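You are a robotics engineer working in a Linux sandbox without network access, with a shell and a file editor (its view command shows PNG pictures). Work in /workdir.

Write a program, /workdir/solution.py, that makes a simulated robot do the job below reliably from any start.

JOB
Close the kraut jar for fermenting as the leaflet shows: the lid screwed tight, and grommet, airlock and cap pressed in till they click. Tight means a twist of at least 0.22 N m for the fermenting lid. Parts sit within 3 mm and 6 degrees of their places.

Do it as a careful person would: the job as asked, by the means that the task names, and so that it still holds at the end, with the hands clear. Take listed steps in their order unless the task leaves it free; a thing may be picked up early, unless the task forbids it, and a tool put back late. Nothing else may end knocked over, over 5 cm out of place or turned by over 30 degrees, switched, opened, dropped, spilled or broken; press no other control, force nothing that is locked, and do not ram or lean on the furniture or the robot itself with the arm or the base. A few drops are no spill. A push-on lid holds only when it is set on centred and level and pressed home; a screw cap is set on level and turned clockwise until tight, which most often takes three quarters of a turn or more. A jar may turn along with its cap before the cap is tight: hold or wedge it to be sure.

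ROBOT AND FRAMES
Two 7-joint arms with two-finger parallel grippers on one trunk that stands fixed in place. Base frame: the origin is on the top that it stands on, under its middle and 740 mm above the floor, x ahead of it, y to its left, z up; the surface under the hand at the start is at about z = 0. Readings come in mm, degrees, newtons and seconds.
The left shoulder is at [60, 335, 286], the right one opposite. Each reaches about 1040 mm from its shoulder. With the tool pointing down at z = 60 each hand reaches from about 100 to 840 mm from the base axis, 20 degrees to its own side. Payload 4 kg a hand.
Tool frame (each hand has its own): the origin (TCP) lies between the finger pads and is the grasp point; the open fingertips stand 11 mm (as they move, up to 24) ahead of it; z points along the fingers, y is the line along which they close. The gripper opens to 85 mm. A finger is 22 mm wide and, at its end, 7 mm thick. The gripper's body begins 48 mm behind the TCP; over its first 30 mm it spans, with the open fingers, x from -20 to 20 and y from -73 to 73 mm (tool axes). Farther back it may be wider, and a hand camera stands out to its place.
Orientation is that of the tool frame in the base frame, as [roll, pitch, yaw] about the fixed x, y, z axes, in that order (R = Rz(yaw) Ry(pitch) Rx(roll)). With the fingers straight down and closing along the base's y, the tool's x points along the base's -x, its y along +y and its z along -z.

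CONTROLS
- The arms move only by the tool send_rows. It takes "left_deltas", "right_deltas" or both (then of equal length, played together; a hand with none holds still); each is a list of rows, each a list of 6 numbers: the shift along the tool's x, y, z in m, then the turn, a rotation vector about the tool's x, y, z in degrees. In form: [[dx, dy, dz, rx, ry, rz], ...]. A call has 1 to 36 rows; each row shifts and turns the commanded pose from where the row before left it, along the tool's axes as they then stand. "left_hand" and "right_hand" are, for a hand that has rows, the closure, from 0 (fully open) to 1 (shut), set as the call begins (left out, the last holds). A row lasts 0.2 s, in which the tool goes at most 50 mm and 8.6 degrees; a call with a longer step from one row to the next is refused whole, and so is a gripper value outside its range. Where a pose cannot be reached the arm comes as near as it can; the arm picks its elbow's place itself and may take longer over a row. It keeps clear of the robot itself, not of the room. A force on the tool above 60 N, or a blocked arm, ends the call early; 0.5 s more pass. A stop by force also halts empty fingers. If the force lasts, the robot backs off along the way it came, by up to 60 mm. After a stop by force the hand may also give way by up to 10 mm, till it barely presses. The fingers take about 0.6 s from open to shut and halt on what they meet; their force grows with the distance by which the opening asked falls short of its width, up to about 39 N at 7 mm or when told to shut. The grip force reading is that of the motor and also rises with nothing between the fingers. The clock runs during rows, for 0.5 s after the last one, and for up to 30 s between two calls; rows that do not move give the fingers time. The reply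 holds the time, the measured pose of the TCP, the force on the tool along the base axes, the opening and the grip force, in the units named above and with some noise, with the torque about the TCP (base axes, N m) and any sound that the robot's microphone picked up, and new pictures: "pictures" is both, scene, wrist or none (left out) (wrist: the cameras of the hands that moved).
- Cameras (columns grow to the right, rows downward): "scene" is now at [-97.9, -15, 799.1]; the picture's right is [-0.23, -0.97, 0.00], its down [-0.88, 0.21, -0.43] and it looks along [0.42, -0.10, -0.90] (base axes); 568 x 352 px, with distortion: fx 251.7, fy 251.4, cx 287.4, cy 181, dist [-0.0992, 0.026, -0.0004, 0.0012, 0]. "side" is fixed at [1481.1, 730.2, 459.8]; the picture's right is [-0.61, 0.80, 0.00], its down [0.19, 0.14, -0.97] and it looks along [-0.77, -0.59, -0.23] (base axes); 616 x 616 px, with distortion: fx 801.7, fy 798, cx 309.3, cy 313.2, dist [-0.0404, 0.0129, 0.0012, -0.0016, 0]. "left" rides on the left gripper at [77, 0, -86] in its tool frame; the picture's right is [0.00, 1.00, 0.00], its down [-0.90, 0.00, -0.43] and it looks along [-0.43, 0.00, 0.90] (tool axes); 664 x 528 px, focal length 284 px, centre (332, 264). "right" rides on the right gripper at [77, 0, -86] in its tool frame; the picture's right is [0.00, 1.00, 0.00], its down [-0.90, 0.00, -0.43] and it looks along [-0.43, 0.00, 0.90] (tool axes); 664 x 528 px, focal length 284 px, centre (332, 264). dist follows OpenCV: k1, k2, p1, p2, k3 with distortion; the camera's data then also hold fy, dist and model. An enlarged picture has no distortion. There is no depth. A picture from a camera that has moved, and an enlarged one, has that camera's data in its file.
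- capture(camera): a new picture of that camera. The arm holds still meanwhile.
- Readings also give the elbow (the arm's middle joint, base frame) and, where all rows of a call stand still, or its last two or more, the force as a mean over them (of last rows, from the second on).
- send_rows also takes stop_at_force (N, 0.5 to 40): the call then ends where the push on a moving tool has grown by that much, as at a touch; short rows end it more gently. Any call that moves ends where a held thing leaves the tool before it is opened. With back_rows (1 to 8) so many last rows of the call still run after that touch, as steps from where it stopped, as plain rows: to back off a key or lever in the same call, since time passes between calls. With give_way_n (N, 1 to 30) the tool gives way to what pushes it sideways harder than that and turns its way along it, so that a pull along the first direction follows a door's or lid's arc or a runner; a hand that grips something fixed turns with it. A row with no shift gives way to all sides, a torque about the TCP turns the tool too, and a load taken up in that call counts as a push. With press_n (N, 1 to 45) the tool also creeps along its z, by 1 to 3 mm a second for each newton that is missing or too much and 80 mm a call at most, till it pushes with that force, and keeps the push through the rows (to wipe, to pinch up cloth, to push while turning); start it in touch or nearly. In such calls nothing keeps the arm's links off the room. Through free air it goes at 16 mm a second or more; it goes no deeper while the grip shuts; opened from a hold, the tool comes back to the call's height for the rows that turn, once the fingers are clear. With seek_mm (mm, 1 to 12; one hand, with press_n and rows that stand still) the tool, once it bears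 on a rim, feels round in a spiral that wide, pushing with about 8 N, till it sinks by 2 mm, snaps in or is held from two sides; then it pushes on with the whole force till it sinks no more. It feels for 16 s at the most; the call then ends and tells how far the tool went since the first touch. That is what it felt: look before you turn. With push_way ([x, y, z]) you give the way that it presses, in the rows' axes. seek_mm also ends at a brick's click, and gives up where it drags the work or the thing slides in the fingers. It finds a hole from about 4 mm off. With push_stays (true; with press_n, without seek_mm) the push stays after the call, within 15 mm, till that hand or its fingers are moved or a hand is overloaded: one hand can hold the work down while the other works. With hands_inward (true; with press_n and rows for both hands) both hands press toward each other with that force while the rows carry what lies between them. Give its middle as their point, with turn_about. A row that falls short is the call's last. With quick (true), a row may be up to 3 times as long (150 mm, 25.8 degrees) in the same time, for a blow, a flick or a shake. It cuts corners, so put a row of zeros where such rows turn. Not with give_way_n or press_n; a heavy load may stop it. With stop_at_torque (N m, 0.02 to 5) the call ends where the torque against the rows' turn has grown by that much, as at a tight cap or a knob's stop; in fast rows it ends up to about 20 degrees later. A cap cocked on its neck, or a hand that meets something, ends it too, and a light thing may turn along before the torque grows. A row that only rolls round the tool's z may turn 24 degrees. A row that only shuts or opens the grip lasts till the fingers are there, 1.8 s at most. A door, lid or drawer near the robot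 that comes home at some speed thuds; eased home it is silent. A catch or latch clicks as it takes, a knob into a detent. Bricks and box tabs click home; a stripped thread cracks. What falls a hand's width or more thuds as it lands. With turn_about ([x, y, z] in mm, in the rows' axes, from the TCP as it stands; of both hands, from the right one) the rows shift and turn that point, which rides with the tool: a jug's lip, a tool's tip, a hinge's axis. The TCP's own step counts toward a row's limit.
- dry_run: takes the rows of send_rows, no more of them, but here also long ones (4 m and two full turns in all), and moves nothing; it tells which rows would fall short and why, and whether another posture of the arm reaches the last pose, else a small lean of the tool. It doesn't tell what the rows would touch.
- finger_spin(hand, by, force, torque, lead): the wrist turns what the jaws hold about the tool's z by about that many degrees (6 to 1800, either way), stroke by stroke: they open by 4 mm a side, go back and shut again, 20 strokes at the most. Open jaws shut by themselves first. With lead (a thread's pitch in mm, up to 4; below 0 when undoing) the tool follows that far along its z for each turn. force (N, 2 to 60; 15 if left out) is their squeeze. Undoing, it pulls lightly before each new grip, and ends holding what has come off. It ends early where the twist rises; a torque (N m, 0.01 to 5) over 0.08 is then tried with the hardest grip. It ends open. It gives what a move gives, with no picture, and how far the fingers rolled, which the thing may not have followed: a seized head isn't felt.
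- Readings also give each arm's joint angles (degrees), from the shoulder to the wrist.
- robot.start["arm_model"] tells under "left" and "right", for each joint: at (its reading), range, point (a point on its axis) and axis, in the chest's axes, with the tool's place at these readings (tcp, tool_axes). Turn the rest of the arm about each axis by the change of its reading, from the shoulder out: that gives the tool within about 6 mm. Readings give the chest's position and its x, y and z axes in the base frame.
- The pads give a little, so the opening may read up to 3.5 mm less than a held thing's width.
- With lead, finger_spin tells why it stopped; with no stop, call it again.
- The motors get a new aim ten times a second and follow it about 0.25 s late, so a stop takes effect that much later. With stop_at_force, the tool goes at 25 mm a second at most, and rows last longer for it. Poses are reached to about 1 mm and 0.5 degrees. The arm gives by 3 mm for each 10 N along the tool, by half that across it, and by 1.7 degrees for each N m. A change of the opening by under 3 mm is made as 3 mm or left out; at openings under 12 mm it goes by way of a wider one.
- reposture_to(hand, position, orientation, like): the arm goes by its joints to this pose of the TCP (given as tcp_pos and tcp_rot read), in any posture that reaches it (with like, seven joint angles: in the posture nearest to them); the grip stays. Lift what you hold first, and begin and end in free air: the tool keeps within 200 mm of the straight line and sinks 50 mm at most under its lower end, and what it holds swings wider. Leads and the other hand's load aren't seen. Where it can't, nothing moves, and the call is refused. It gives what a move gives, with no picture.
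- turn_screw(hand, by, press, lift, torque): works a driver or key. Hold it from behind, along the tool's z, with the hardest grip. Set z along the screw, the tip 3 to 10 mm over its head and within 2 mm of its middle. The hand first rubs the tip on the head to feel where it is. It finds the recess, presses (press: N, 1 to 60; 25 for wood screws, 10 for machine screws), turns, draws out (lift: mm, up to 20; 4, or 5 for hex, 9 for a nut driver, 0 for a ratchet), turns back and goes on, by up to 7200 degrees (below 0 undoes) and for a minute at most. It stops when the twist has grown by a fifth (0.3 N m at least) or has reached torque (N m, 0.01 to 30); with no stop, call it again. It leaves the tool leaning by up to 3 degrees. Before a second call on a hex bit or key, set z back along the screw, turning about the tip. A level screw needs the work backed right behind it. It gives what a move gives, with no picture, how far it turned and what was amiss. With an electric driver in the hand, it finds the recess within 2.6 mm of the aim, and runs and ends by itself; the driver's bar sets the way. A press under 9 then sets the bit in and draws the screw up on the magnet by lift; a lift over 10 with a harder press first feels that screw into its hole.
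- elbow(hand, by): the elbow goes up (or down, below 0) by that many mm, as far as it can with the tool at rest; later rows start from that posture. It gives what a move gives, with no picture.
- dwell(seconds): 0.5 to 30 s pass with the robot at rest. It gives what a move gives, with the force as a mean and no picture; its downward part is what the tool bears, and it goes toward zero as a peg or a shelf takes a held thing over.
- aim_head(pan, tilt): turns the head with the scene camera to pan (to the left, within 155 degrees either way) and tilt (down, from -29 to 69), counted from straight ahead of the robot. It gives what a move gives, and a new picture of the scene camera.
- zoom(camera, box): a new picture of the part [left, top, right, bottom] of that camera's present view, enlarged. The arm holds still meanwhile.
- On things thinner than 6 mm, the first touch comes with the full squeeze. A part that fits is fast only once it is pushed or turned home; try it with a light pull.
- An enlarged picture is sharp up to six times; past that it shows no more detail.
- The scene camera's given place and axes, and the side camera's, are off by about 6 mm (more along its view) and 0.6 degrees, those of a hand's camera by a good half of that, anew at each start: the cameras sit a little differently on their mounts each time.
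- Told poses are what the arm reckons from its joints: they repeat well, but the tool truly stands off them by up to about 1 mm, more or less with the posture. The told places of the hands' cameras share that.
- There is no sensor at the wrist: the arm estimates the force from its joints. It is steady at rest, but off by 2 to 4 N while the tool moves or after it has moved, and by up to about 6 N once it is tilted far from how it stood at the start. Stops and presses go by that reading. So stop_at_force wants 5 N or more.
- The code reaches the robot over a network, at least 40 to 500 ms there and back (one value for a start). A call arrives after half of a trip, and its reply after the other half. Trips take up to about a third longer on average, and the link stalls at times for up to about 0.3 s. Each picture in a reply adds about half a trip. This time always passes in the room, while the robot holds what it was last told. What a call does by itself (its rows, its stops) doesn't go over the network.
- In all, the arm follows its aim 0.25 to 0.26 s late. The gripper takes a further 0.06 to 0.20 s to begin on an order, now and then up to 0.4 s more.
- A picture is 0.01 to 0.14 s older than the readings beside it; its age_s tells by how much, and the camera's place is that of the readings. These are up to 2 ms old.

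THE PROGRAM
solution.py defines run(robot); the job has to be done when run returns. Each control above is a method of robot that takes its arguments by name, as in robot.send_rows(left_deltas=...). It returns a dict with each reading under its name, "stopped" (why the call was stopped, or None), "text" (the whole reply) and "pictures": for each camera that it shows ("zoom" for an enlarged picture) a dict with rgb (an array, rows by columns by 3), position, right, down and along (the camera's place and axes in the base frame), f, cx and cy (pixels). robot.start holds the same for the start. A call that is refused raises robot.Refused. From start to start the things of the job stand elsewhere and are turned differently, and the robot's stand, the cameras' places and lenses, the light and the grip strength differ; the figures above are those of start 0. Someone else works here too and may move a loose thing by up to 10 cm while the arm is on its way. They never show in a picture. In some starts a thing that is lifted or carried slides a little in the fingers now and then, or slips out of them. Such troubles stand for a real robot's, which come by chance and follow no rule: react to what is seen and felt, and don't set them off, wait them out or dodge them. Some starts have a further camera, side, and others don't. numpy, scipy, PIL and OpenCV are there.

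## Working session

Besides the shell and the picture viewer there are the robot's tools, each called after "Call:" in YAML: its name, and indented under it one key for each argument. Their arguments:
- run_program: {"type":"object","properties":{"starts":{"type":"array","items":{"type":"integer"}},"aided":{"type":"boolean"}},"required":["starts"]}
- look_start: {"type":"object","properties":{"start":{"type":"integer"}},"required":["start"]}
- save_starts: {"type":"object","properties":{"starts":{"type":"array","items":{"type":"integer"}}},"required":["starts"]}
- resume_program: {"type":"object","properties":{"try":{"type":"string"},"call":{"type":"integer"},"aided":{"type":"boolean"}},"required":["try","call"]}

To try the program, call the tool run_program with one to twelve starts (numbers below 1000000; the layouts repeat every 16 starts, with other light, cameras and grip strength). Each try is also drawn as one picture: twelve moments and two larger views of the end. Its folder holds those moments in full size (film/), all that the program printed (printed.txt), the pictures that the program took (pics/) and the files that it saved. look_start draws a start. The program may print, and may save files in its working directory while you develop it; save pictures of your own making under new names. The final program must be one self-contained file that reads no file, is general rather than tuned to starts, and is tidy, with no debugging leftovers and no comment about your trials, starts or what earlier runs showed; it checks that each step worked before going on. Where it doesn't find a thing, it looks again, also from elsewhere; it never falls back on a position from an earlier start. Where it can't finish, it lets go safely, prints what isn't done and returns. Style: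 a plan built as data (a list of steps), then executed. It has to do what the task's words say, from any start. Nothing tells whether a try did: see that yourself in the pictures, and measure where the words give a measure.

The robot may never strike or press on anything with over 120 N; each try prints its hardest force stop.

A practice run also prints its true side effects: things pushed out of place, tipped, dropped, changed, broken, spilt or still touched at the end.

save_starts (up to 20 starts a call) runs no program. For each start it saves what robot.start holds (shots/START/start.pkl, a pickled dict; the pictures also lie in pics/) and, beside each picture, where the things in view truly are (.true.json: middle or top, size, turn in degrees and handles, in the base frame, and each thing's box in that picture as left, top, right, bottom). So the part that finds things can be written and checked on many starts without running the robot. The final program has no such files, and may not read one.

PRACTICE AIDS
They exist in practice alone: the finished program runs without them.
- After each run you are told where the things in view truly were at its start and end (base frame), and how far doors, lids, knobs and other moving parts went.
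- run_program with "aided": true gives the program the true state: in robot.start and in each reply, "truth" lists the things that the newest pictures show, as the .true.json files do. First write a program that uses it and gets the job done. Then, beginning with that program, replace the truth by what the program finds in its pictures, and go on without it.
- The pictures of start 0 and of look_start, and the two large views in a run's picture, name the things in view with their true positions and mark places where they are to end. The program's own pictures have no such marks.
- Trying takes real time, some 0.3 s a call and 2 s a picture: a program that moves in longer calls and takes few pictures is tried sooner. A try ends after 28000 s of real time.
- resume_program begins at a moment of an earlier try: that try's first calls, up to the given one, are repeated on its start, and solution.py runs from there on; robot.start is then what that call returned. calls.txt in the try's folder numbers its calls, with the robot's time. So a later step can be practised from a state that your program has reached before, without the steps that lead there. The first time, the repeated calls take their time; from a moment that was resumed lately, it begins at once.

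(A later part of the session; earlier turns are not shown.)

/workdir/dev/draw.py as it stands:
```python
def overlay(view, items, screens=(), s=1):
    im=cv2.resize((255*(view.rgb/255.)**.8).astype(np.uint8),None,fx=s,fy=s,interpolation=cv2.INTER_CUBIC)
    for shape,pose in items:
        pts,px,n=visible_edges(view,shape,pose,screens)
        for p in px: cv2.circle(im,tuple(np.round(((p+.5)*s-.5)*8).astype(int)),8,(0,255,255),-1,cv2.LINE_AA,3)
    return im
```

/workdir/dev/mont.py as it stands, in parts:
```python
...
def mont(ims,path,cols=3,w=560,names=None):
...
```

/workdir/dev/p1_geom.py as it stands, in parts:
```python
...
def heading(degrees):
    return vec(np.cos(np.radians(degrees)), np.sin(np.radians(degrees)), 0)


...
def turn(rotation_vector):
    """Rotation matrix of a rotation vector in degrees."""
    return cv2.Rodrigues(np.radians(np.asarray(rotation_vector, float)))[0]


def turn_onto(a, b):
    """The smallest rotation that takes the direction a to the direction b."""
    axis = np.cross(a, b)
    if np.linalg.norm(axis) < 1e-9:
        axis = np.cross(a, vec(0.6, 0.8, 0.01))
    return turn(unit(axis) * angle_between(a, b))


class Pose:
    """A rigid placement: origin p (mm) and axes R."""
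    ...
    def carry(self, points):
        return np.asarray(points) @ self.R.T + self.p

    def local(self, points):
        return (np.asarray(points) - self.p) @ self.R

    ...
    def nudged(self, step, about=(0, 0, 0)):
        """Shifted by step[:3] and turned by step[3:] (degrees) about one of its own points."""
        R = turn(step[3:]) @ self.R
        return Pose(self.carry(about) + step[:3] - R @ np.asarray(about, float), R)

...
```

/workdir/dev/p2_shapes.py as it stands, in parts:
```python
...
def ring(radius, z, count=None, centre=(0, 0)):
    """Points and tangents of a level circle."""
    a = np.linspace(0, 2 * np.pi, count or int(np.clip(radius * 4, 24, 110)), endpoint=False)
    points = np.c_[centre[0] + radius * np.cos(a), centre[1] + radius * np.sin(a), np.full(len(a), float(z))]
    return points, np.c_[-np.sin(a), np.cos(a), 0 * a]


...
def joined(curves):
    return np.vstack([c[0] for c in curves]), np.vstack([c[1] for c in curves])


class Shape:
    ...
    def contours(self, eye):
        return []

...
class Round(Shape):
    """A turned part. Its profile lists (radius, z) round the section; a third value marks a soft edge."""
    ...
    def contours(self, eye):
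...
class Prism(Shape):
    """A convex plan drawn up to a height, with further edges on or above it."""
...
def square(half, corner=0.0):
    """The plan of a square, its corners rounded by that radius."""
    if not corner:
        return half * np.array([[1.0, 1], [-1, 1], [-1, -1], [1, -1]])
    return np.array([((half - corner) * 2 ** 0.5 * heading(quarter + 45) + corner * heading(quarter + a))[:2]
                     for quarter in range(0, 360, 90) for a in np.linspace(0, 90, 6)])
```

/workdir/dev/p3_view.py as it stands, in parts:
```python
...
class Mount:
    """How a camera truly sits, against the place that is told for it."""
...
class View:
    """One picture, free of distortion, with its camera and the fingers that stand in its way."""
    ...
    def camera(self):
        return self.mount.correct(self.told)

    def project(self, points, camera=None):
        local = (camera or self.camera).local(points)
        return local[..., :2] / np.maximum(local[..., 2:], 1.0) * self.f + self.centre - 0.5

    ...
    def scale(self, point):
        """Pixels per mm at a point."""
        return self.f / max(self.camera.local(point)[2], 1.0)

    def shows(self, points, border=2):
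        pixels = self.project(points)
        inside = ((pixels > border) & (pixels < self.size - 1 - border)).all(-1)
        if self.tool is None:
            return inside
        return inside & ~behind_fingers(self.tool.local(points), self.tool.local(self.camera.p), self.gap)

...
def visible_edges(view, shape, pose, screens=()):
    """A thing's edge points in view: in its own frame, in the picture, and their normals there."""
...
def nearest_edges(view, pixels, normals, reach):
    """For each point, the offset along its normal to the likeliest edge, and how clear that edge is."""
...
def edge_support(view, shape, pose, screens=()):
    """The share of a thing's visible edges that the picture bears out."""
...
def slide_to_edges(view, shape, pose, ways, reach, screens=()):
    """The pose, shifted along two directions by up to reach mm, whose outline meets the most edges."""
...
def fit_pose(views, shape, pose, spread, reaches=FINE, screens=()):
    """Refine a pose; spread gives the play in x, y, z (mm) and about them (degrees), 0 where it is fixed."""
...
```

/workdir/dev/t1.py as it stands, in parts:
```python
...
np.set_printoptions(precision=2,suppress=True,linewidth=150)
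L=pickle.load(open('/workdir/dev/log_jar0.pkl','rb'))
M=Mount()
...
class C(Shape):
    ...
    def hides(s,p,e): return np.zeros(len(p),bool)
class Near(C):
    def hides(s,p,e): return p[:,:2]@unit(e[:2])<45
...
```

```bash
cd /workdir; for s in 0 1 18 35 20 9; do cp runs/006_start$s/log.pkl dev/wide$s.pkl; done
cat > dev/p2b_parts.py <<'E'
SHAPES=dict(
 plate=Round((0,0),(33,0),(33,4),(6,4,'s'),(6,38.5,'s'),(4.5,40),(0,40)),
 weight=Round((7.2,0),(21.5,0),(21.5,26),(7.2,26)),
 seal=Round((32.5,0),(35.5,0),(35.5,9.5,'s'),(41.3,9.5),(41.3,12),(32.5,12)),
 lid=Round((42,0),(47.3,0),(47.3,20),(23.3,20),(23.3,38),(10,38),(8.5,36.5,'s'),(8.5,17),(42,17)),
 grommet=Round((5,0),(7.5,0),(8.5,1,'s'),(8.5,10),(14,10),(14,20),(6,20),(5,19,'s')),
 cup=Round((0,0),(4,0),(5,1,'s'),(5,18),(19.5,18),(19.5,70),(17,70),(17,21),(0,21)),
 bell=Round((9,0),(11,0),(11,32),(0,32),(0,30),(9,30)),
 cap=Round((20,0),(23.3,0),(23.3,13),(0,13),(0,10),(20,10)),
 block=Prism(square(35),24,[ring(5.7,24)]),
 jar=Prism(square(44,20),85,[ring(37.7,135),ring(41,135),ring(37.7,110)],foot=False))
E
cat > dev/util.py <<'E'
import pickle,sys,json,glob,time
np.set_printoptions(precision=2,suppress=True,linewidth=170)
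KEY={'plate':'plate','weight':'weight','seal':'seal','lid':'lid','grommet':'grommet','cup':'cup','bell':'bell','cap':'cap','block':'block','jar':'jar','leaflet':'leaflet'}
def truth(s):
    th={}
    for f in glob.glob(f'/workdir/shots/{s%16}/pics/*.true.json'):
        for t in json.load(open(f))['things']:
            n=t['name'].split()[-1]; th[n]=t
    return th
def true_pose(n,t):
    c=np.array(t['centre'],float)
    if t['tilt']>45:
        ax=heading(t['yaw']-90); return Pose(vec(c[0],c[1],19.4)-35*ax,turn_onto(UP,ax))
    return Pose([c[0],c[1],0],turn([0,0,t['yaw']]))
def load(s):
    L=pickle.load(open(f'/workdir/dev/wide{s}.pkl','rb')); M={h:Mount() for h in('left','right','scene')}
    for l in L:
        l['v']=View(l['pic'],M[l['hand']],Pose(*l['pose']) if l['pose'] else None,l['gap'])
    return L,M
E
cat > dev/t2.py <<'E'
for f in 'p0_head p1_geom p2_shapes p2b_parts p3_view draw mont util'.split(): exec(open(f'/workdir/dev/{f}.py').read())
L,M=load(20); T=truth(20)
items=[(SHAPES[n],true_pose(n,t)) for n,t in T.items() if n in SHAPES]
sel=[l for l in L if l['name'] in('wide','ready') and l['hand']=='right'][:6]
mont([overlay(l['v'],items if i in(1,2) else []) for i,l in enumerate(sel)],'/tmp/a.png',3,600)
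E
python3 dev/t2.py
```

```text
(no output)
```

View /tmp/a.png

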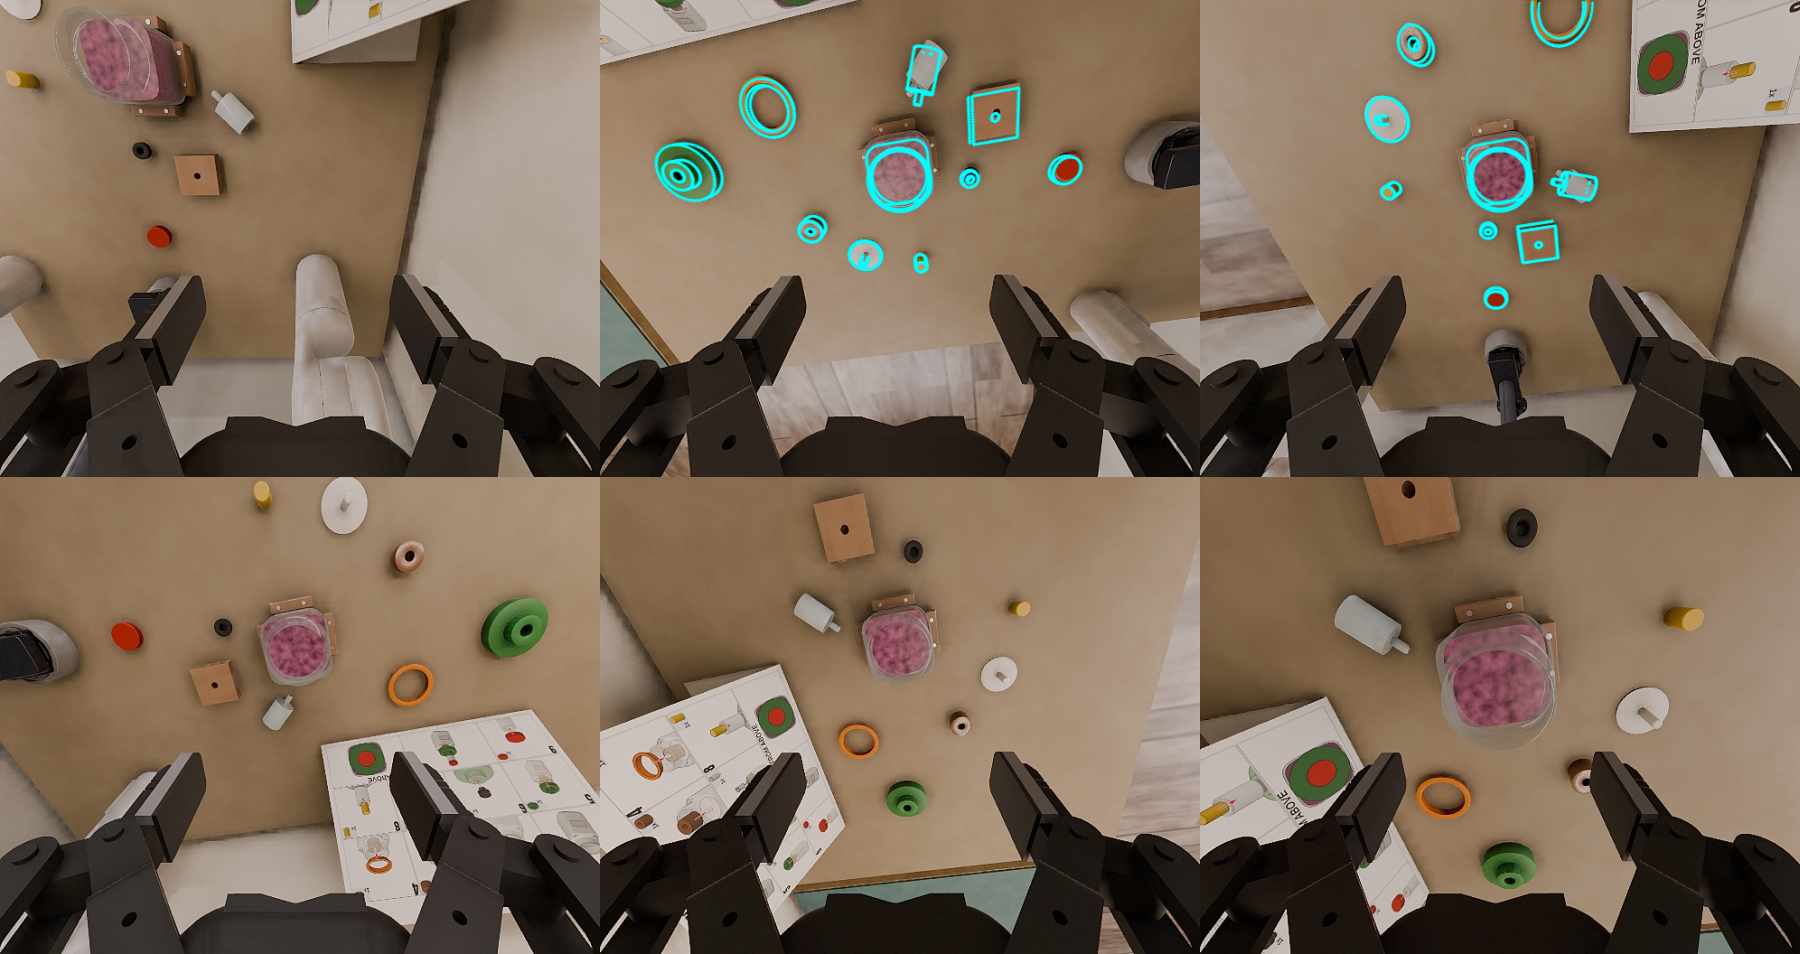

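```bash
cd /workdir; cat > dev/t3.py <<'E'
for f in 'p0_head p1_geom p2_shapes p2b_parts p3_view draw mont util'.split(): exec(open(f'/workdir/dev/{f}.py').read())
MK=dict(
 plate=(lambda R,t,r,c,h:Round((0,0),(R,0),(R,t),(r,t,'s'),(r,h-1.5,'s'),(c,h),(0,h)),[33,4,6,4.5,40]),
 weight=(lambda R,r,h:Round((r,0),(R,0),(R,h),(r,h)),[21.5,7.2,26]),
 seal=(lambda R,r,s,t,h:Round((r,0),(s,0),(s,t,'s'),(R,t),(R,h),(r,h)),[41.3,32.5,35.5,9.5,12]),
 lid=(lambda R,t,k,c,h:Round((42,0),(R,0),(R,t),(k,t),(k,h),(c,h),(8.5,36.5,'s'),(8.5,17,'s'),(42,17)),[47.3,20,23.3,10,38]),
 grommet=(lambda R,t,s,c,h:Round((5,0,'s'),(s-1,0),(s,1,'s'),(s,t,'s'),(R,t),(R,h),(c,h),(5,19,'s')),[14,10,8.5,6,20]),
 cup=(lambda R,t,s,r,h:Round((0,0),(s-1,0),(s,1,'s'),(s,t),(R,t),(R,h),(r,h),(r,21,'s'),(0,21)),[19.5,18,5,17,70]),
 bell=(lambda R,h:Round((9,0),(R,0),(R,h),(0,h),(0,30),(9,30)),[11,32]),
 cap=(lambda R,h:Round((20,0),(R,0),(R,h),(0,h),(0,10),(20,10)),[23.3,13]),
 block=(lambda a,r,h:Prism(square(a),h,[ring(r,h)]),[35,5.7,24]))
D={n:np.array(v[1],float) for n,v in MK.items()}; D0={n:d.copy() for n,d in D.items()}
S=[]; PO={}; MO={}
for s in(0,1):
    L,M=load(s); T=truth(s)
    for h in('left','right'): MO[s,h]=M[h]
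    for n in MK:
        PO[s,n]=true_pose(n,T[n])
        if n=='cup':
            v=[l['v'] for l in L if l['name']=='zoom airlock cup'][0]; c=[]
            for y in range(0,360,6):
                p=true_pose(n,dict(T[n],yaw=y)); p=fit_pose([v],SHAPES[n],p,[4,4,0,0,0,5],(4,3,2,1)); c.append((edge_support(v,SHAPES[n],p),y,p))
            PO[s,n]=max(c,key=lambda a:a[0])[2]
        for l in L:
            if l['hand']!='scene' and (l['name']=='wide' or l['name'].endswith(n)): S.append((s,l['hand'],n,l['v'],l['name']))
    if s==0: print([ (l['name'][5:]) for l in L if l['name'].startswith('zoom')].__len__())
idx={};N=0
for k in MO: idx[k]=np.arange(N,N+6);N+=6
for k in PO: idx[k]=np.arange(N,N+3);N+=3
for k in D: idx[k]=np.arange(N,N+len(D[k]));N+=len(D[k])
for it,reach in enumerate([5,4,3,2,1.5,1,1,.7,.7,.5,.4,.4,.4]):
    H=np.zeros((N,N));g=np.zeros(N); sh={n:MK[n][0](*D[n]) for n in D}
    shd={n:[MK[n][0](*(D[n]+1e-4*e)) for e in np.eye(len(D[n]))] for n in D}; tot=[]
    for s,h,n,v,nm in S:
        if it>5 and nm=='wide': continue
        P=PO[s,n]; eye=P.local(v.camera.p); allp,allt=joined(sh[n].edges+sh[n].contours(eye))
        scr=[(SHAPES['jar'],true_pose('jar',truth(s)['jar']))] if 0 else []
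        seen=~sh[n].hides(allp,eye)&v.shows(P.carry(allp))
        if seen.sum()<20: continue
        pts,px,nr=visible_edges(v,sh[n],P); w=max(2,reach*v.scale(P.p)); off,cl=nearest_edges(v,px,nr,w)
        J=[]; m=MO[s,h]
        for i in range(6):
            m.error[i]+=.01; J.append(((v.project(P.carry(pts))-px)*nr).sum(1)/.01); m.error[i]-=.01
        for i in(0,1,5):
            e=np.zeros(6);e[i]=.01; J.append(((v.project(P.nudged(e,sh[n].middle).carry(pts))-px)*nr).sum(1)/.01)
        for q in shd[n]:
            a=joined(q.edges+q.contours(eye))[0]
            J.append(((v.project(P.carry(a[seen]))-px)*nr).sum(1)/1e-4 if len(a)==len(allp) else 0*off)
        J=np.array(J).T; W=cl/(1+(off/(.5*w))**2)**2/(.5*w)**2; I=np.r_[idx[s,h],idx[s,n],idx[n]]
        H[np.ix_(I,I)]+=J.T@(J*W[:,None]); g[I]+=J.T@(W*off); tot.append(np.mean(cl*(abs(off)<1)))
    for k in MO: sp=np.array([4,4,4,.4,.4,.4]); H[idx[k],idx[k]]+=sp**-2.; g[idx[k]]-=MO[k].error/sp**2
    for k in PO: H[idx[k],idx[k]]+=.1
    for k in D:
        w=np.full(len(D[k]),1e6 if it<4 else 5.); w[-1]=1e6 if it<4 else 300; H[idx[k],idx[k]]+=w; g[idx[k]]-=w*(D[k]-D0[k])
    x=np.linalg.solve(H,g)
    for k in MO: MO[k].error+=x[idx[k]]
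    for k in PO: a=x[idx[k]]; PO[k]=PO[k].nudged(vec(a[0],a[1],0,0,0,a[2]),sh[k[1]].middle)
    for k in D: D[k]+=x[idx[k]]
    if it in(3,5,12): print(it,np.mean(tot),{k:MO[k].error for k in MO})
for n in D: print(n,D[n],[PO[s,n].carry(sh[n].middle)[:2]-truth(s)[n]['centre'][:2] for s in(0,1)])
pickle.dump(({k:m.error for k,m in MO.items()},{k:(p.p,p.R) for k,p in PO.items()}),open('/workdir/dev/cal01.pkl','wb'))
ims=[]
for n in D:
    c=[(s,v) for s,h,m,v,nm in S if m==n and nm!='wide']
    c.sort(key=lambda a:-np.linalg.norm((a[1].camera.p-PO[a[0],n].p)[:2])/a[1].camera.p[2]); s,v=c[min(1,len(c)-1)]
    im=overlay(v,[(sh[n],PO[s,n])],s=2); u=(v.project(PO[s,n].carry(sh[n].middle))*2).astype(int); r=int(v.scale(PO[s,n].p)*2*(max(sh[n].radius,sh[n].height/2)*1.45))
    ims.append(im[max(0,u[1]-r):u[1]+r,max(0,u[0]-r):u[0]+r])
mont(ims,'/tmp/a.png',3,540)
E
time python3 dev/t3.py
```

```text
61
3 0.4754017 {(0, 'left'): array([ 1.45,  0.03,  0.22, -0.24,  0.03,  0.05]), (0, 'right'): array([ 2.22,  3.18, -0.6 ,  0.26, -0.14,  0.02]), (1, 'left'): array([ 0.95,  0.15,  1.19,  0.02, -0.21, -0.07]), (1, 'right'): array([-1.92,  1.31, -3.87, -0.03, -0.04,  0.09])}
5 0.55929214 {(0, 'left'): array([ 2.15, -0.13,  2.56, -0.2 , -0.12,  0.31]), (0, 'right'): array([ 2.64,  2.9 ,  1.17,  0.27, -0.27,  0.3 ]), (1, 'left'): array([ 1.31,  0.01,  2.75,  0.04, -0.32,  0.1 ]), (1, 'right'): array([-1.03,  1.08, -3.07, -0.04, -0.25,  0.26])}
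12 0.472169 {(0, 'left'): array([ 3.06, -0.24,  4.01, -0.18, -0.36,  0.78]), (0, 'right'): array([ 3.71,  2.85,  2.16,  0.3 , -0.56,  0.77]), (1, 'left'): array([ 0.79,  0.18,  4.27,  0.1 , -0.13, -0.37]), (1, 'right'): array([-1.01,  1.32, -2.26,  0.03, -0.15, -0.15])}
plate [33.    4.    5.81  4.71 40.01] [array([ 3.49, -0.72]), array([1.58, 0.74])]
weight [20.85  6.96 25.93] [array([ 0.74, -4.4 ]), array([-1.48,  1.27])]
seal [40.93 32.47 35.7   9.41 11.64] [array([-2.05, -0.82]), array([-0.15,  0.97])]
lid [46.83 19.91 22.9  10.01 37.99] [array([ 0.33, -2.11]), array([-0.94, -0.1 ])]
grommet [13.9  10.04  8.08  6.08 19.96] [array([-0.6 ,  6.91]), array([ 0.96, -0.2 ])]
cup [19.02 19.71  4.95 16.09 69.99] [array([ 3.92, -1.13]), array([ 1.48, -0.27])]
bell [10.69 31.87] [array([2.14, 1.85]), array([0.83, 0.44])]
cap [22.51 12.9 ] [array([2.97, 3.16]), array([ 0.5 , -0.68])]
block [34.92  5.75 23.8 ] [array([-0.01,  3.48]), array([ 1.32, -0.98])]
real	0m16.655s
user	0m16.049s
sys	0m0.831s
```

View /tmp/a.png

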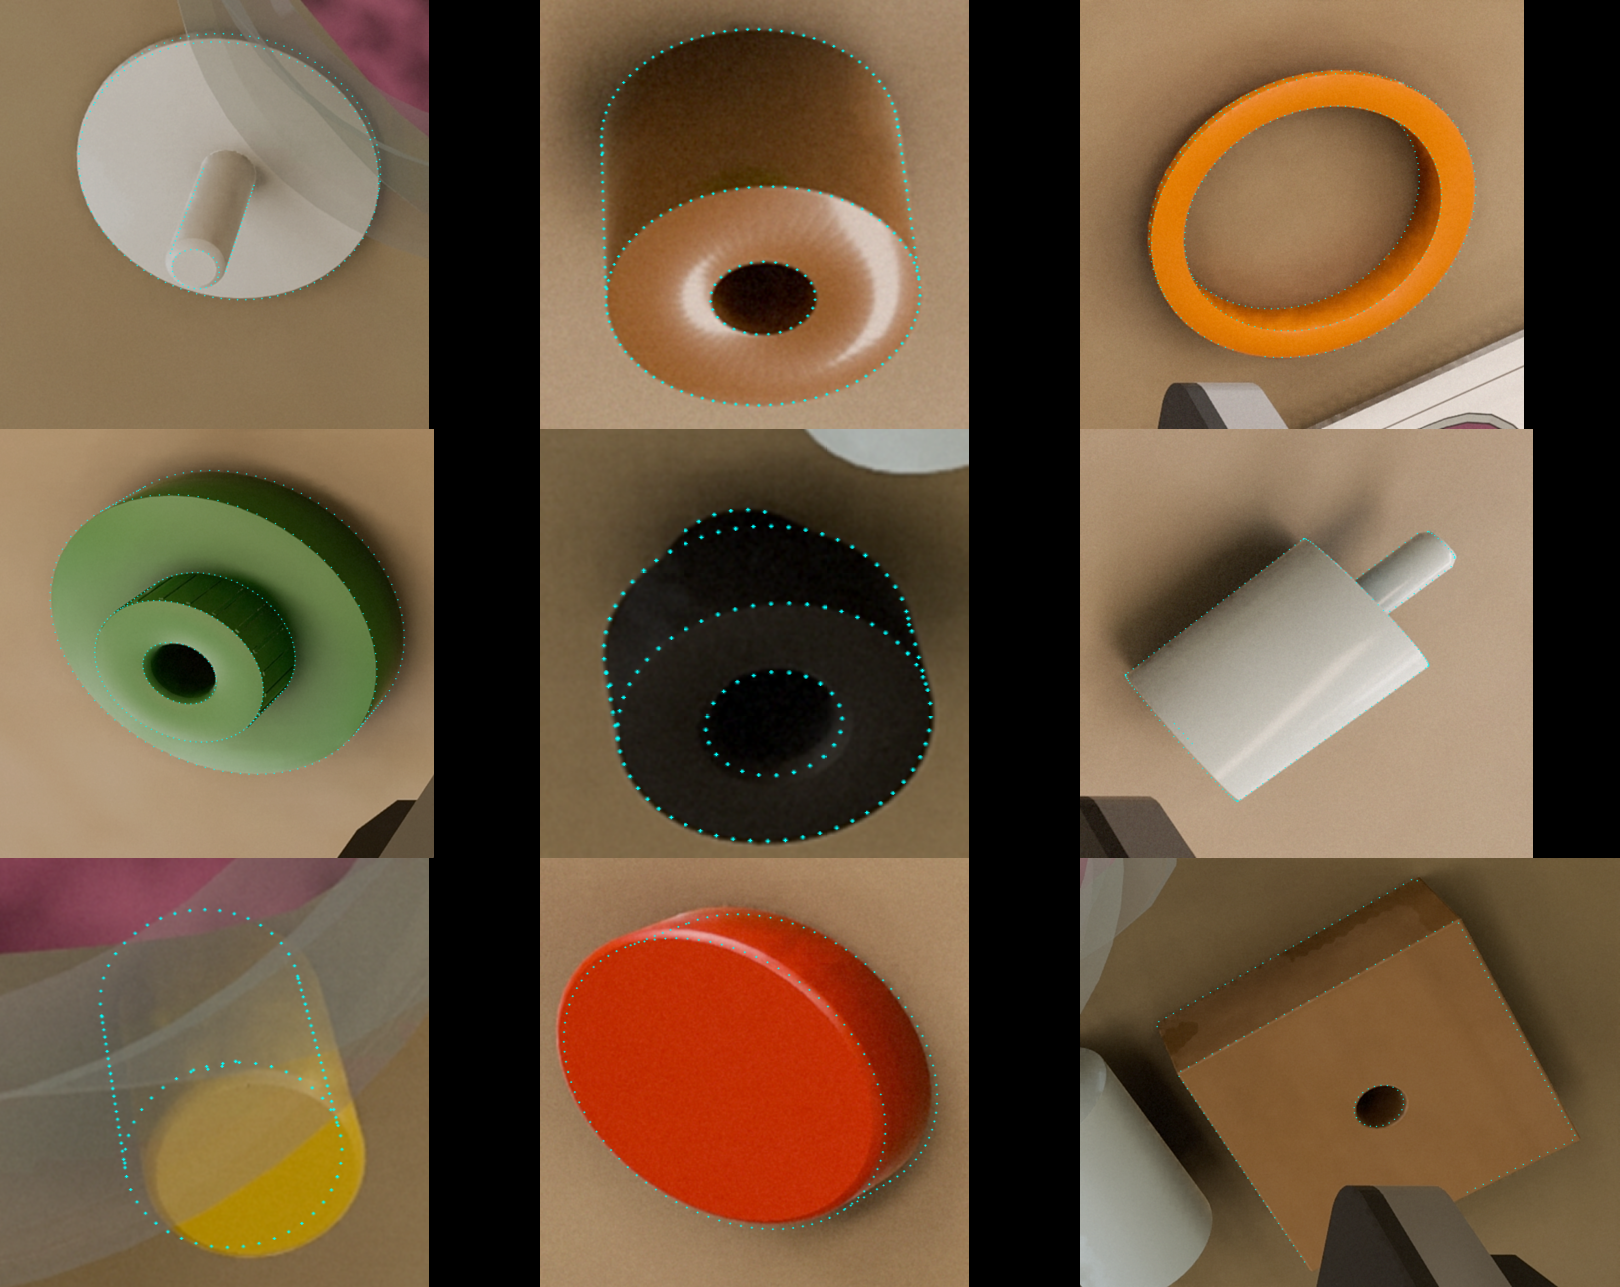

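```bash
cd /workdir; cat > dev/p2b_parts.py <<'E'
SHAPES=dict(
 plate=Round((0,0),(33,0),(33,4),(6,4,'s'),(6,38.7,'s'),(4.7,40),(0,40)),
 weight=Round((7.1,0),(21.2,0),(21.2,26),(7.1,26)),
 seal=Round((32.7,0),(35.8,0),(35.8,9.5,'s'),(41.2,9.5),(41.2,12),(32.7,12)),
 lid=Round((42,0),(47.2,0),(47.2,20),(23.1,20),(23.1,38),(10,38),(8.5,36.5,'s'),(8.5,17),(42,17)),
 grommet=Round((5,0),(7.3,0),(8.3,1,'s'),(8.3,10,'s'),(14,10),(14,20),(6.3,20),(5,19,'s')),
 cup=Round((0,0),(4,0),(5,1,'s'),(5,19.5),(19.3,19.5),(19.3,70),(16.5,70),(16.5,22,'s'),(0,22)),
 bell=Round((9,0),(11,0),(11,31.2),(10.2,32,'s'),(0,32),(0,30),(9,30)),
 cap=Round((20,0),(23.2,0),(23.2,12.2),(22.4,13,'s'),(0,13),(0,10),(20,10)),
 block=Prism(square(35),24,[ring(5.7,24)]),
 jar=Prism(square(44,20),85,[ring(37.7,135),ring(41,135),ring(37.7,110)],foot=False))
E
cat > dev/t4.py <<'E'
for f in 'p0_head p1_geom p2_shapes p2b_parts p3_view draw mont util'.split(): exec(open(f'/workdir/dev/{f}.py').read())
from scipy.optimize import least_squares
for s in (0,1,20):
  L,M=load(s); T=truth(s)
  for h in('left','right'):
    O=[]
    for k,l in enumerate(L):
        if l['hand']!=h or l['name'] in('ready',): continue
        for n in('plate','weight','seal','lid','grommet','cap','block','bell'):
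            if not(l['name']=='wide' or l['name'].endswith(n)): continue
            v=l['v']; sh=SHAPES[n]; p=true_pose(n,T[n])
            if not v.shows(p.carry(ring(sh.radius,sh.height)[0])).all(): continue
            p=slide_to_edges(v,sh,p,LEVEL,10); p=fit_pose([v],sh,p,[3,3,5,0,0,0],(2,1.5,1,.6,.4))
            if edge_support(v,sh,p)>.55: O.append((n,v,v.project(p.carry(sh.middle)),l['name']=='wide',k,p.p[2]))
    names=sorted({o[0] for o in O})
    def res(x,mode):
        M[h].error=x[:6]; out=[]
        for n,v,u,wide,k,_ in O:
            i=names.index(n); P=vec(*T[n]['centre'][:2],SHAPES[n].height/2)+x[12+3*i:15+3*i]*[1,1,mode>1]
            c=v.camera.local(P); q=c[:2]/c[2]
            if mode>0: q=q*(1+x[6]*.01+x[7]*.01*(q@q))
            out.append((q-(u+.5-v.centre)/v.f)*c[2])
        return np.r_[np.ravel(out),x[:3]/40,x[3:6]/4,x[6:12]/50,x[12:]/20]
    for mode in(0,1,2):
        r=least_squares(res,np.zeros(12+3*len(names)),args=(mode,),loss='soft_l1',f_scale=.3); e=r.fun[:2*len(O)].reshape(-1,2)
        print(s,h,mode,len(O),'med %.2f rms %.2f'%(np.median(np.hypot(*e.T)),np.sqrt((e**2).sum(1).mean())),r.x[:8],'f',L[0]['pic']['f'])
    print('   ',{n:r.x[12+3*i:15+3*i].round(1).tolist() for i,n in enumerate(names)})
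    if s==0 and h=='left':
        for o,ee in zip(O,e): print('      ',o[4],o[0],o[3],ee,round(o[5],1))
E
time python3 dev/t4.py
```

```text
0 left 0 68 med 0.21 rms 0.33 [ 1.96 -0.15  3.28 -0.19  0.02 -0.06  0.   -0.  ] f 283.5
0 left 1 68 med 0.21 rms 0.32 [ 1.91 -0.08  2.99 -0.18  0.03 -0.06  0.02  0.1 ] f 283.5
0 left 2 68 med 0.20 rms 0.31 [ 1.86 -0.09  3.01 -0.18  0.04 -0.1   0.06  0.08] f 283.5
    {'bell': [1.3, 0.0, 0.1], 'block': [0.8, 0.8, 0.2], 'cap': [0.3, 0.6, -0.5], 'grommet': [0.6, 0.7, -0.2], 'lid': [0.5, 0.6, 0.3], 'seal': [0.4, 0.3, 0.2], 'weight': [0.6, 0.4, 0.8]}
       29 weight True [ 0.16 -0.1 ] -3.0
       29 seal True [0.04 0.39] -2.8
       29 lid True [-0.12  0.14] -3.4
       29 block True [-0.17 -0.15] 2.5
       29 bell True [ 0.16 -0.13] -0.9
       30 weight False [0.03 0.2 ] -3.8
       31 seal False [-0.32 -0.15] -1.2
       32 bell False [-0.07 -0.05] -5.4
       33 lid False [0.04 0.11] -1.0
       36 weight True [ 0.36 -0.17] 0.5
       36 seal True [-0.44  0.31] 0.6
       36 lid True [0.04 0.05] -2.2
       36 grommet True [-0.    0.03] -1.6
       36 cap True [-0.33  0.22] -7.0
       36 block True [-0.07  0.08] 2.3
       36 bell True [-1.12 -0.11] -4.4
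       37 weight False [0.12 0.12] -3.0
       38 seal False [ 0.3  -0.07] 0.8
       39 bell False [-0.02 -0.12] -7.1
       40 lid False [0.12 0.09] 0.0
       41 grommet False [-0.28  0.03] -0.0
       43 cap False [-0.11 -0.09] -6.0
       44 block False [-0.08  0.25] 2.4
       45 seal True [-0.18 -0.24] -2.8
       45 lid True [ 0.04 -0.13] 0.6
       45 grommet True [0.32 0.32] -1.2
       45 cap True [0.21 0.31] -6.3
       45 block True [ 0.25 -0.03] 2.0
       45 bell True [-0.82 -0.69] -3.6
       46 seal False [0.25 0.25] 0.5
       47 bell False [ 0.21 -0.23] -6.4
       49 grommet False [ 0.03 -0.37] -1.9
       51 cap False [ 0.2  -0.29] -6.6
       52 block False [ 0.01 -0.11] 1.7
       53 weight True [0.12 0.2 ] -3.6
       53 seal True [ 0.32 -0.1 ] -4.0
       53 lid True [0.08 0.12] -2.3
       53 grommet True [-0.43  0.22] -0.8
       53 cap True [-0.25 -0.27] -8.6
       53 block True [-0.06 -0.03] 0.0
       53 bell True [-0.12 -0.19] -2.1
       54 weight False [ 0.1  -0.04] -3.2
       55 seal False [-0.23  0.31] -1.8
       56 bell False [0.05 0.1 ] -5.8
       57 lid False [-0.03 -0.06] 0.0
       58 grommet False [ 0.1  -0.07] -1.2
       60 cap False [-0.07 -0.02] -4.0
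       61 block False [-0.05  0.02] 1.0
       62 weight True [0.21 0.11] -1.9
       62 lid True [-0.06  0.01] 0.2
       62 grommet True [-0.09 -0.17] -1.5
       62 cap True [ 0.07 -0.01] -4.6
       62 bell True [-0.11  0.01] -0.8
       64 weight False [ 0.04 -0.01] -0.6
       65 bell False [-0.05  0.04] -2.9
       66 lid False [-0.24 -0.06] 1.1
       67 cap False [0.05 0.03] -1.3
       69 cap True [0.13 0.22] -5.1
       69 bell True [0.2  0.27] -4.0
       71 bell False [-0.04  0.23] -2.3
       74 cap False [ 0.01 -0.09] -3.2
       76 weight True [-0.07 -0.5 ] 0.6
       76 seal True [0.02 0.11] 1.2
       76 cap True [0.05 0.12] -4.1
       76 bell True [-0.22  0.06] -2.8
       78 seal False [ 0.22 -0.31] 0.9
       79 bell False [ 0.09 -0.09] -3.0
       81 cap False [-0.01 -0.12] -1.0
0 right 0 45 med 0.24 rms 0.41 [ 2.12  2.7   2.92  0.28 -0.09 -0.06 -0.   -0.  ] f 283.5
0 right 1 45 med 0.25 rms 0.40 [ 2.06  2.97  2.01  0.35 -0.08 -0.07  0.39  0.27] f 283.5
0 right 2 45 med 0.26 rms 0.39 [ 2.07  3.33  1.51  0.36 -0.08 -0.08  0.4   0.29] f 283.5
    {'bell': [1.7, 0.1, 0.8], 'block': [1.3, 1.3, 0.8], 'cap': [2.6, -0.1, 0.6], 'grommet': [3.3, 1.9, 0.9], 'lid': [-0.7, 0.7, 1.0], 'seal': [-0.5, 0.7, -0.3], 'weight': [-0.2, 0.4, 0.3]}
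1 left 0 81 med 0.22 rms 0.36 [ 1.32  0.14  7.11  0.17 -0.25 -0.32 -0.   -0.  ] f 283.5
1 left 1 81 med 0.21 rms 0.36 [ 1.26  0.06  7.45  0.14 -0.23 -0.38 -0.22 -0.04] f 283.5
1 left 2 81 med 0.23 rms 0.35 [ 1.25  0.23  7.1   0.15 -0.22 -0.38 -0.19 -0.04] f 283.5
    {'bell': [2.5, -0.3, 0.2], 'block': [2.4, -0.8, 0.3], 'cap': [2.2, -1.5, 0.3], 'grommet': [2.3, -0.6, 0.2], 'lid': [2.2, 0.1, 0.2], 'plate': [2.5, -0.3, 0.7], 'seal': [2.3, -0.9, 0.3], 'weight': [2.8, -0.5, 0.6]}
1 right 0 52 med 0.38 rms 0.47 [-0.81  1.75 -3.96 -0.02 -0.28  0.04 -0.    0.  ] f 283.5
1 right 1 52 med 0.38 rms 0.47 [-0.79  1.76 -3.89 -0.02 -0.28  0.04 -0.03  0.03] f 283.5
1 right 2 52 med 0.37 rms 0.45 [-0.81  1.87 -3.63 -0.04 -0.28  0.05 -0.2  -0.28] f 283.5
    {'bell': [-0.4, 1.9, 0.1], 'block': [0.0, 2.5, 0.4], 'cap': [-1.6, 2.9, -2.0], 'grommet': [0.3, 2.3, 0.0], 'lid': [1.0, 1.9, -0.7], 'plate': [0.9, 2.0, 1.0], 'seal': [-0.6, 0.8, 0.8], 'weight': [-0.6, 1.0, 0.3]}
20 left 0 39 med 0.43 rms 0.84 [-1.04  2.02 -2.53  0.56 -0.11 -0.05 -0.    0.  ] f 283.5
20 left 1 39 med 0.42 rms 0.83 [-0.99  2.14 -2.74  0.59 -0.12 -0.04  0.03  0.17] f 283.5
20 left 2 39 med 0.36 rms 0.66 [-0.88  1.65 -2.83  0.65 -0.13 -0.03  0.62  0.68] f 283.5
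    {'bell': [0.3, -1.9, -1.9], 'block': [1.6, -0.7, -1.3], 'cap': [9.2, -2.4, 3.9], 'grommet': [1.2, -1.7, -3.0], 'lid': [-5.8, 0.5, 0.9], 'plate': [-1.1, -2.8, 1.0], 'seal': [-2.1, 0.6, -0.2], 'weight': [-1.5, -1.6, -1.8]}
20 right 0 41 med 0.29 rms 0.45 [ 1.57  3.42  2.92 -0.12 -0.08  0.28  0.   -0.  ] f 283.5
20 right 1 41 med 0.27 rms 0.43 [ 1.58  3.68  1.72 -0.06 -0.1   0.33  0.44  0.31] f 283.5
20 right 2 41 med 0.24 rms 0.43 [ 1.51  3.73  1.38 -0.07 -0.08  0.31  0.41  0.21] f 283.5
    {'bell': [-2.1, 1.8, -0.1], 'block': [-2.6, 0.0, -0.1], 'cap': [-2.3, -0.1, 1.0], 'grommet': [-2.1, 0.0, -0.0], 'lid': [-2.2, 0.6, -0.8], 'plate': [-2.0, 0.6, 0.5], 'seal': [-2.3, 0.5, 0.6], 'weight': [-2.4, -0.1, 0.8]}
real	0m20.216s
user	0m19.865s
sys	0m0.834s
```

```bash
cd /workdir
cat > dev/t3.py <<'E'
for f in 'p0_head p1_geom p2_shapes p2b_parts p3_view draw mont util'.split(): exec(open(f'/workdir/dev/{f}.py').read())
MK=dict(
 plate=(lambda R,t,r,c,g,h:Round((0,0),(R,0),(R,t),(r,t,'s'),(r,g),(c,h),(0,h)),[33,4,6,4.5,38.5,40]),
 weight=(lambda R,r,h:Round((r,0),(R,0),(R,h),(r,h)),[21.3,7.1,26]),
 seal=(lambda R,r,s,t,h:Round((r,0),(s,0),(s,t,'s'),(R,t),(R,h),(r,h)),[41.3,32.7,35.8,9.5,12]),
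 lid=(lambda R,t,k,c,g,h:Round((42,0),(R,0),(R,t),(k,t),(k,h),(c,h),(g,36.5),(g,17,'s'),(42,17)),[47.3,20,23.1,10.2,8.7,38]),
 grommet=(lambda R,t,s,c,h:Round((5,0,'s'),(s-1,0),(s,1),(s,t,'s'),(R,t),(R,h),(c,h),(5,19,'s')),[14,10,8.3,6.5,20]),
 cup=(lambda R,t,s,r,h:Round((0,0),(s-1.2,0),(s,1.2),(s,t),(R,t),(R,h),(r,h),(r,21,'s'),(0,21)),[19.3,19.5,5,16.5,70]),
 bell=(lambda R,g,c,h:Round((9,0),(R,0),(R,g),(c,h),(0,h),(0,30),(9,30)),[11,31,10,32]),
 cap=(lambda R,g,c,h:Round((20,0),(R,0),(R,g),(c,h),(0,h),(0,10),(20,10)),[23.3,12,22.3,13]),
 block=(lambda a,r,h:Prism(square(a),h,[ring(r,h)]),[35,5.7,24]))
CAL={(0,'left'):[1.96,-0.15,3.28,-0.19,0.02,-0.06],(0,'right'):[2.12,2.7,2.92,0.28,-0.09,-0.06],(1,'left'):[1.32,0.14,7.11,0.17,-0.25,-0.32],(1,'right'):[-0.81,1.75,-3.96,-0.02,-0.28,0.04]}
LL=[]
for s in(0,1):
    L,M=load(s)
    for h in('left','right'): M[h].error=np.array(CAL[s,h])
    LL+=[(s,l) for l in L if l['name'].startswith('zoom')]
    if s==0:
        for l in pickle.load(open('/workdir/dev/log_parts0.pkl','rb'))+pickle.load(open('/workdir/dev/log_jar0.pkl','rb')):
            n=l['name'].split('_')[0]
            if n in MK: LL.append((0,dict(name='zoom '+n,v=View(l['pic'],M[l['hand']],Pose(*l['pose']),l['gap']))))
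ims=[]
for n in MK:
    D=np.array(MK[n][1],float); D0=D.copy(); S=[]; sh=MK[n][0](*D)
    for s,l in LL:
        if not l['name'].endswith(n): continue
        v=l['v']; t=truth(s)[n]; c=[]
        for y in (range(0,360,20) if n=='cup' else [t['yaw']]):
            p=slide_to_edges(v,sh,true_pose(n,dict(t,yaw=y)),LEVEL,7); p=fit_pose([v],sh,p,[3,3,0,0,0,8],(4,3,2,1,.6,.4)); c.append((edge_support(v,sh,p),y,p))
        sc,_,p=max(c,key=lambda a:a[0])
        if sc>.5: S.append([v,p])
    for it,reach in enumerate([.7,.5,.4,.3,.3,.3]):
        sh=MK[n][0](*D); shd=[MK[n][0](*(D+1e-4*e)) for e in np.eye(len(D))]; N=len(D)+3*len(S); H=np.zeros((N,N)); g=np.zeros(N); tot=[]
        for k,(v,P) in enumerate(S):
            eye=P.local(v.camera.p); allp,allt=joined(sh.edges+sh.contours(eye)); seen=~sh.hides(allp,eye)&v.shows(P.carry(allp))
            pts,px,nr=visible_edges(v,sh,P); w=max(2,reach*v.scale(P.p)); off,cl=nearest_edges(v,px,nr,w); J=[]
            for q in shd:
                a=joined(q.edges+q.contours(eye))[0]; J.append(((v.project(P.carry(a[seen]))-px)*nr).sum(1)/1e-4 if len(a)==len(allp) else 0*off)
            for i in(0,1,5):
                e=np.zeros(6);e[i]=.01; J.append(((v.project(P.nudged(e,sh.middle).carry(pts))-px)*nr).sum(1)/.01)
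            J=np.array(J).T; W=cl/(1+(off/(.5*w))**2)**2/(.5*w)**2; I=np.r_[np.arange(len(D)),len(D)+3*k+np.arange(3)]
            H[np.ix_(I,I)]+=J.T@(J*W[:,None]); g[I]+=J.T@(W*off); tot.append(np.mean(cl*(abs(off)<1)))
        H+=np.eye(N)*3; g[:len(D)]-=3*(D-D0); x=np.linalg.solve(H,g); D+=x[:len(D)]
        for k in range(len(S)): a=x[len(D)+3*k:][:3]; S[k][1]=S[k][1].nudged(vec(a[0],a[1],0,0,0,a[2]),sh.middle)
    dz=[fit_pose([v],sh,P,[1,1,4,0,0,1],(.5,.4,.3)).p[2]-P.p[2] for v,P in S]
    print(n,len(S),D,'support %.2f'%np.mean(tot),'dz %.2f +- %.2f'%(np.mean(dz),np.std(dz)))
    v,P=max(S,key=lambda a:a[0].scale(a[1].p)); 
    im=overlay(v,[(sh,P)],s=2); u=(v.project(P.carry(sh.middle))*2).astype(int); r=int(v.scale(P.p)*2*(max(sh.radius,sh.height/2)*1.3))
    ims.append(im[max(0,u[1]-r):u[1]+r,max(0,u[0]-r):u[0]+r])
mont([ims[i] for i in(0,3,4,6,7,5)],'/tmp/a.png',3,600)
E
time python3 dev/t3.py
```

```text
plate 11 [32.96  4.    6.    4.41 38.63 39.99] support 0.82 dz 0.02 +- 0.33
weight 11 [20.93  6.94 25.71] support 0.85 dz -0.14 +- 0.42
seal 18 [41.02 32.59 35.57  9.63 11.61] support 0.72 dz -0.69 +- 0.64
lid 18 [46.91 19.75 22.95 10.15  8.89 37.84] support 0.84 dz -0.09 +- 0.38
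grommet 10 [13.9  10.35  7.85  6.79 20.06] support 0.85 dz -0.21 +- 0.52
cup 18 [19.06 20.02  5.05 16.   69.96] support 0.80 dz 0.08 +- 0.46
bell 21 [10.75 30.62  9.9  32.51] support 0.67 dz -0.92 +- 1.21
cap 9 [22.97 11.7  22.01 13.09] support 0.65 dz -1.72 +- 0.83
block 15 [34.99  5.77 23.32] support 0.90 dz -0.00 +- 0.42
real	0m33.044s
user	0m33.913s
sys	0m0.908s
```

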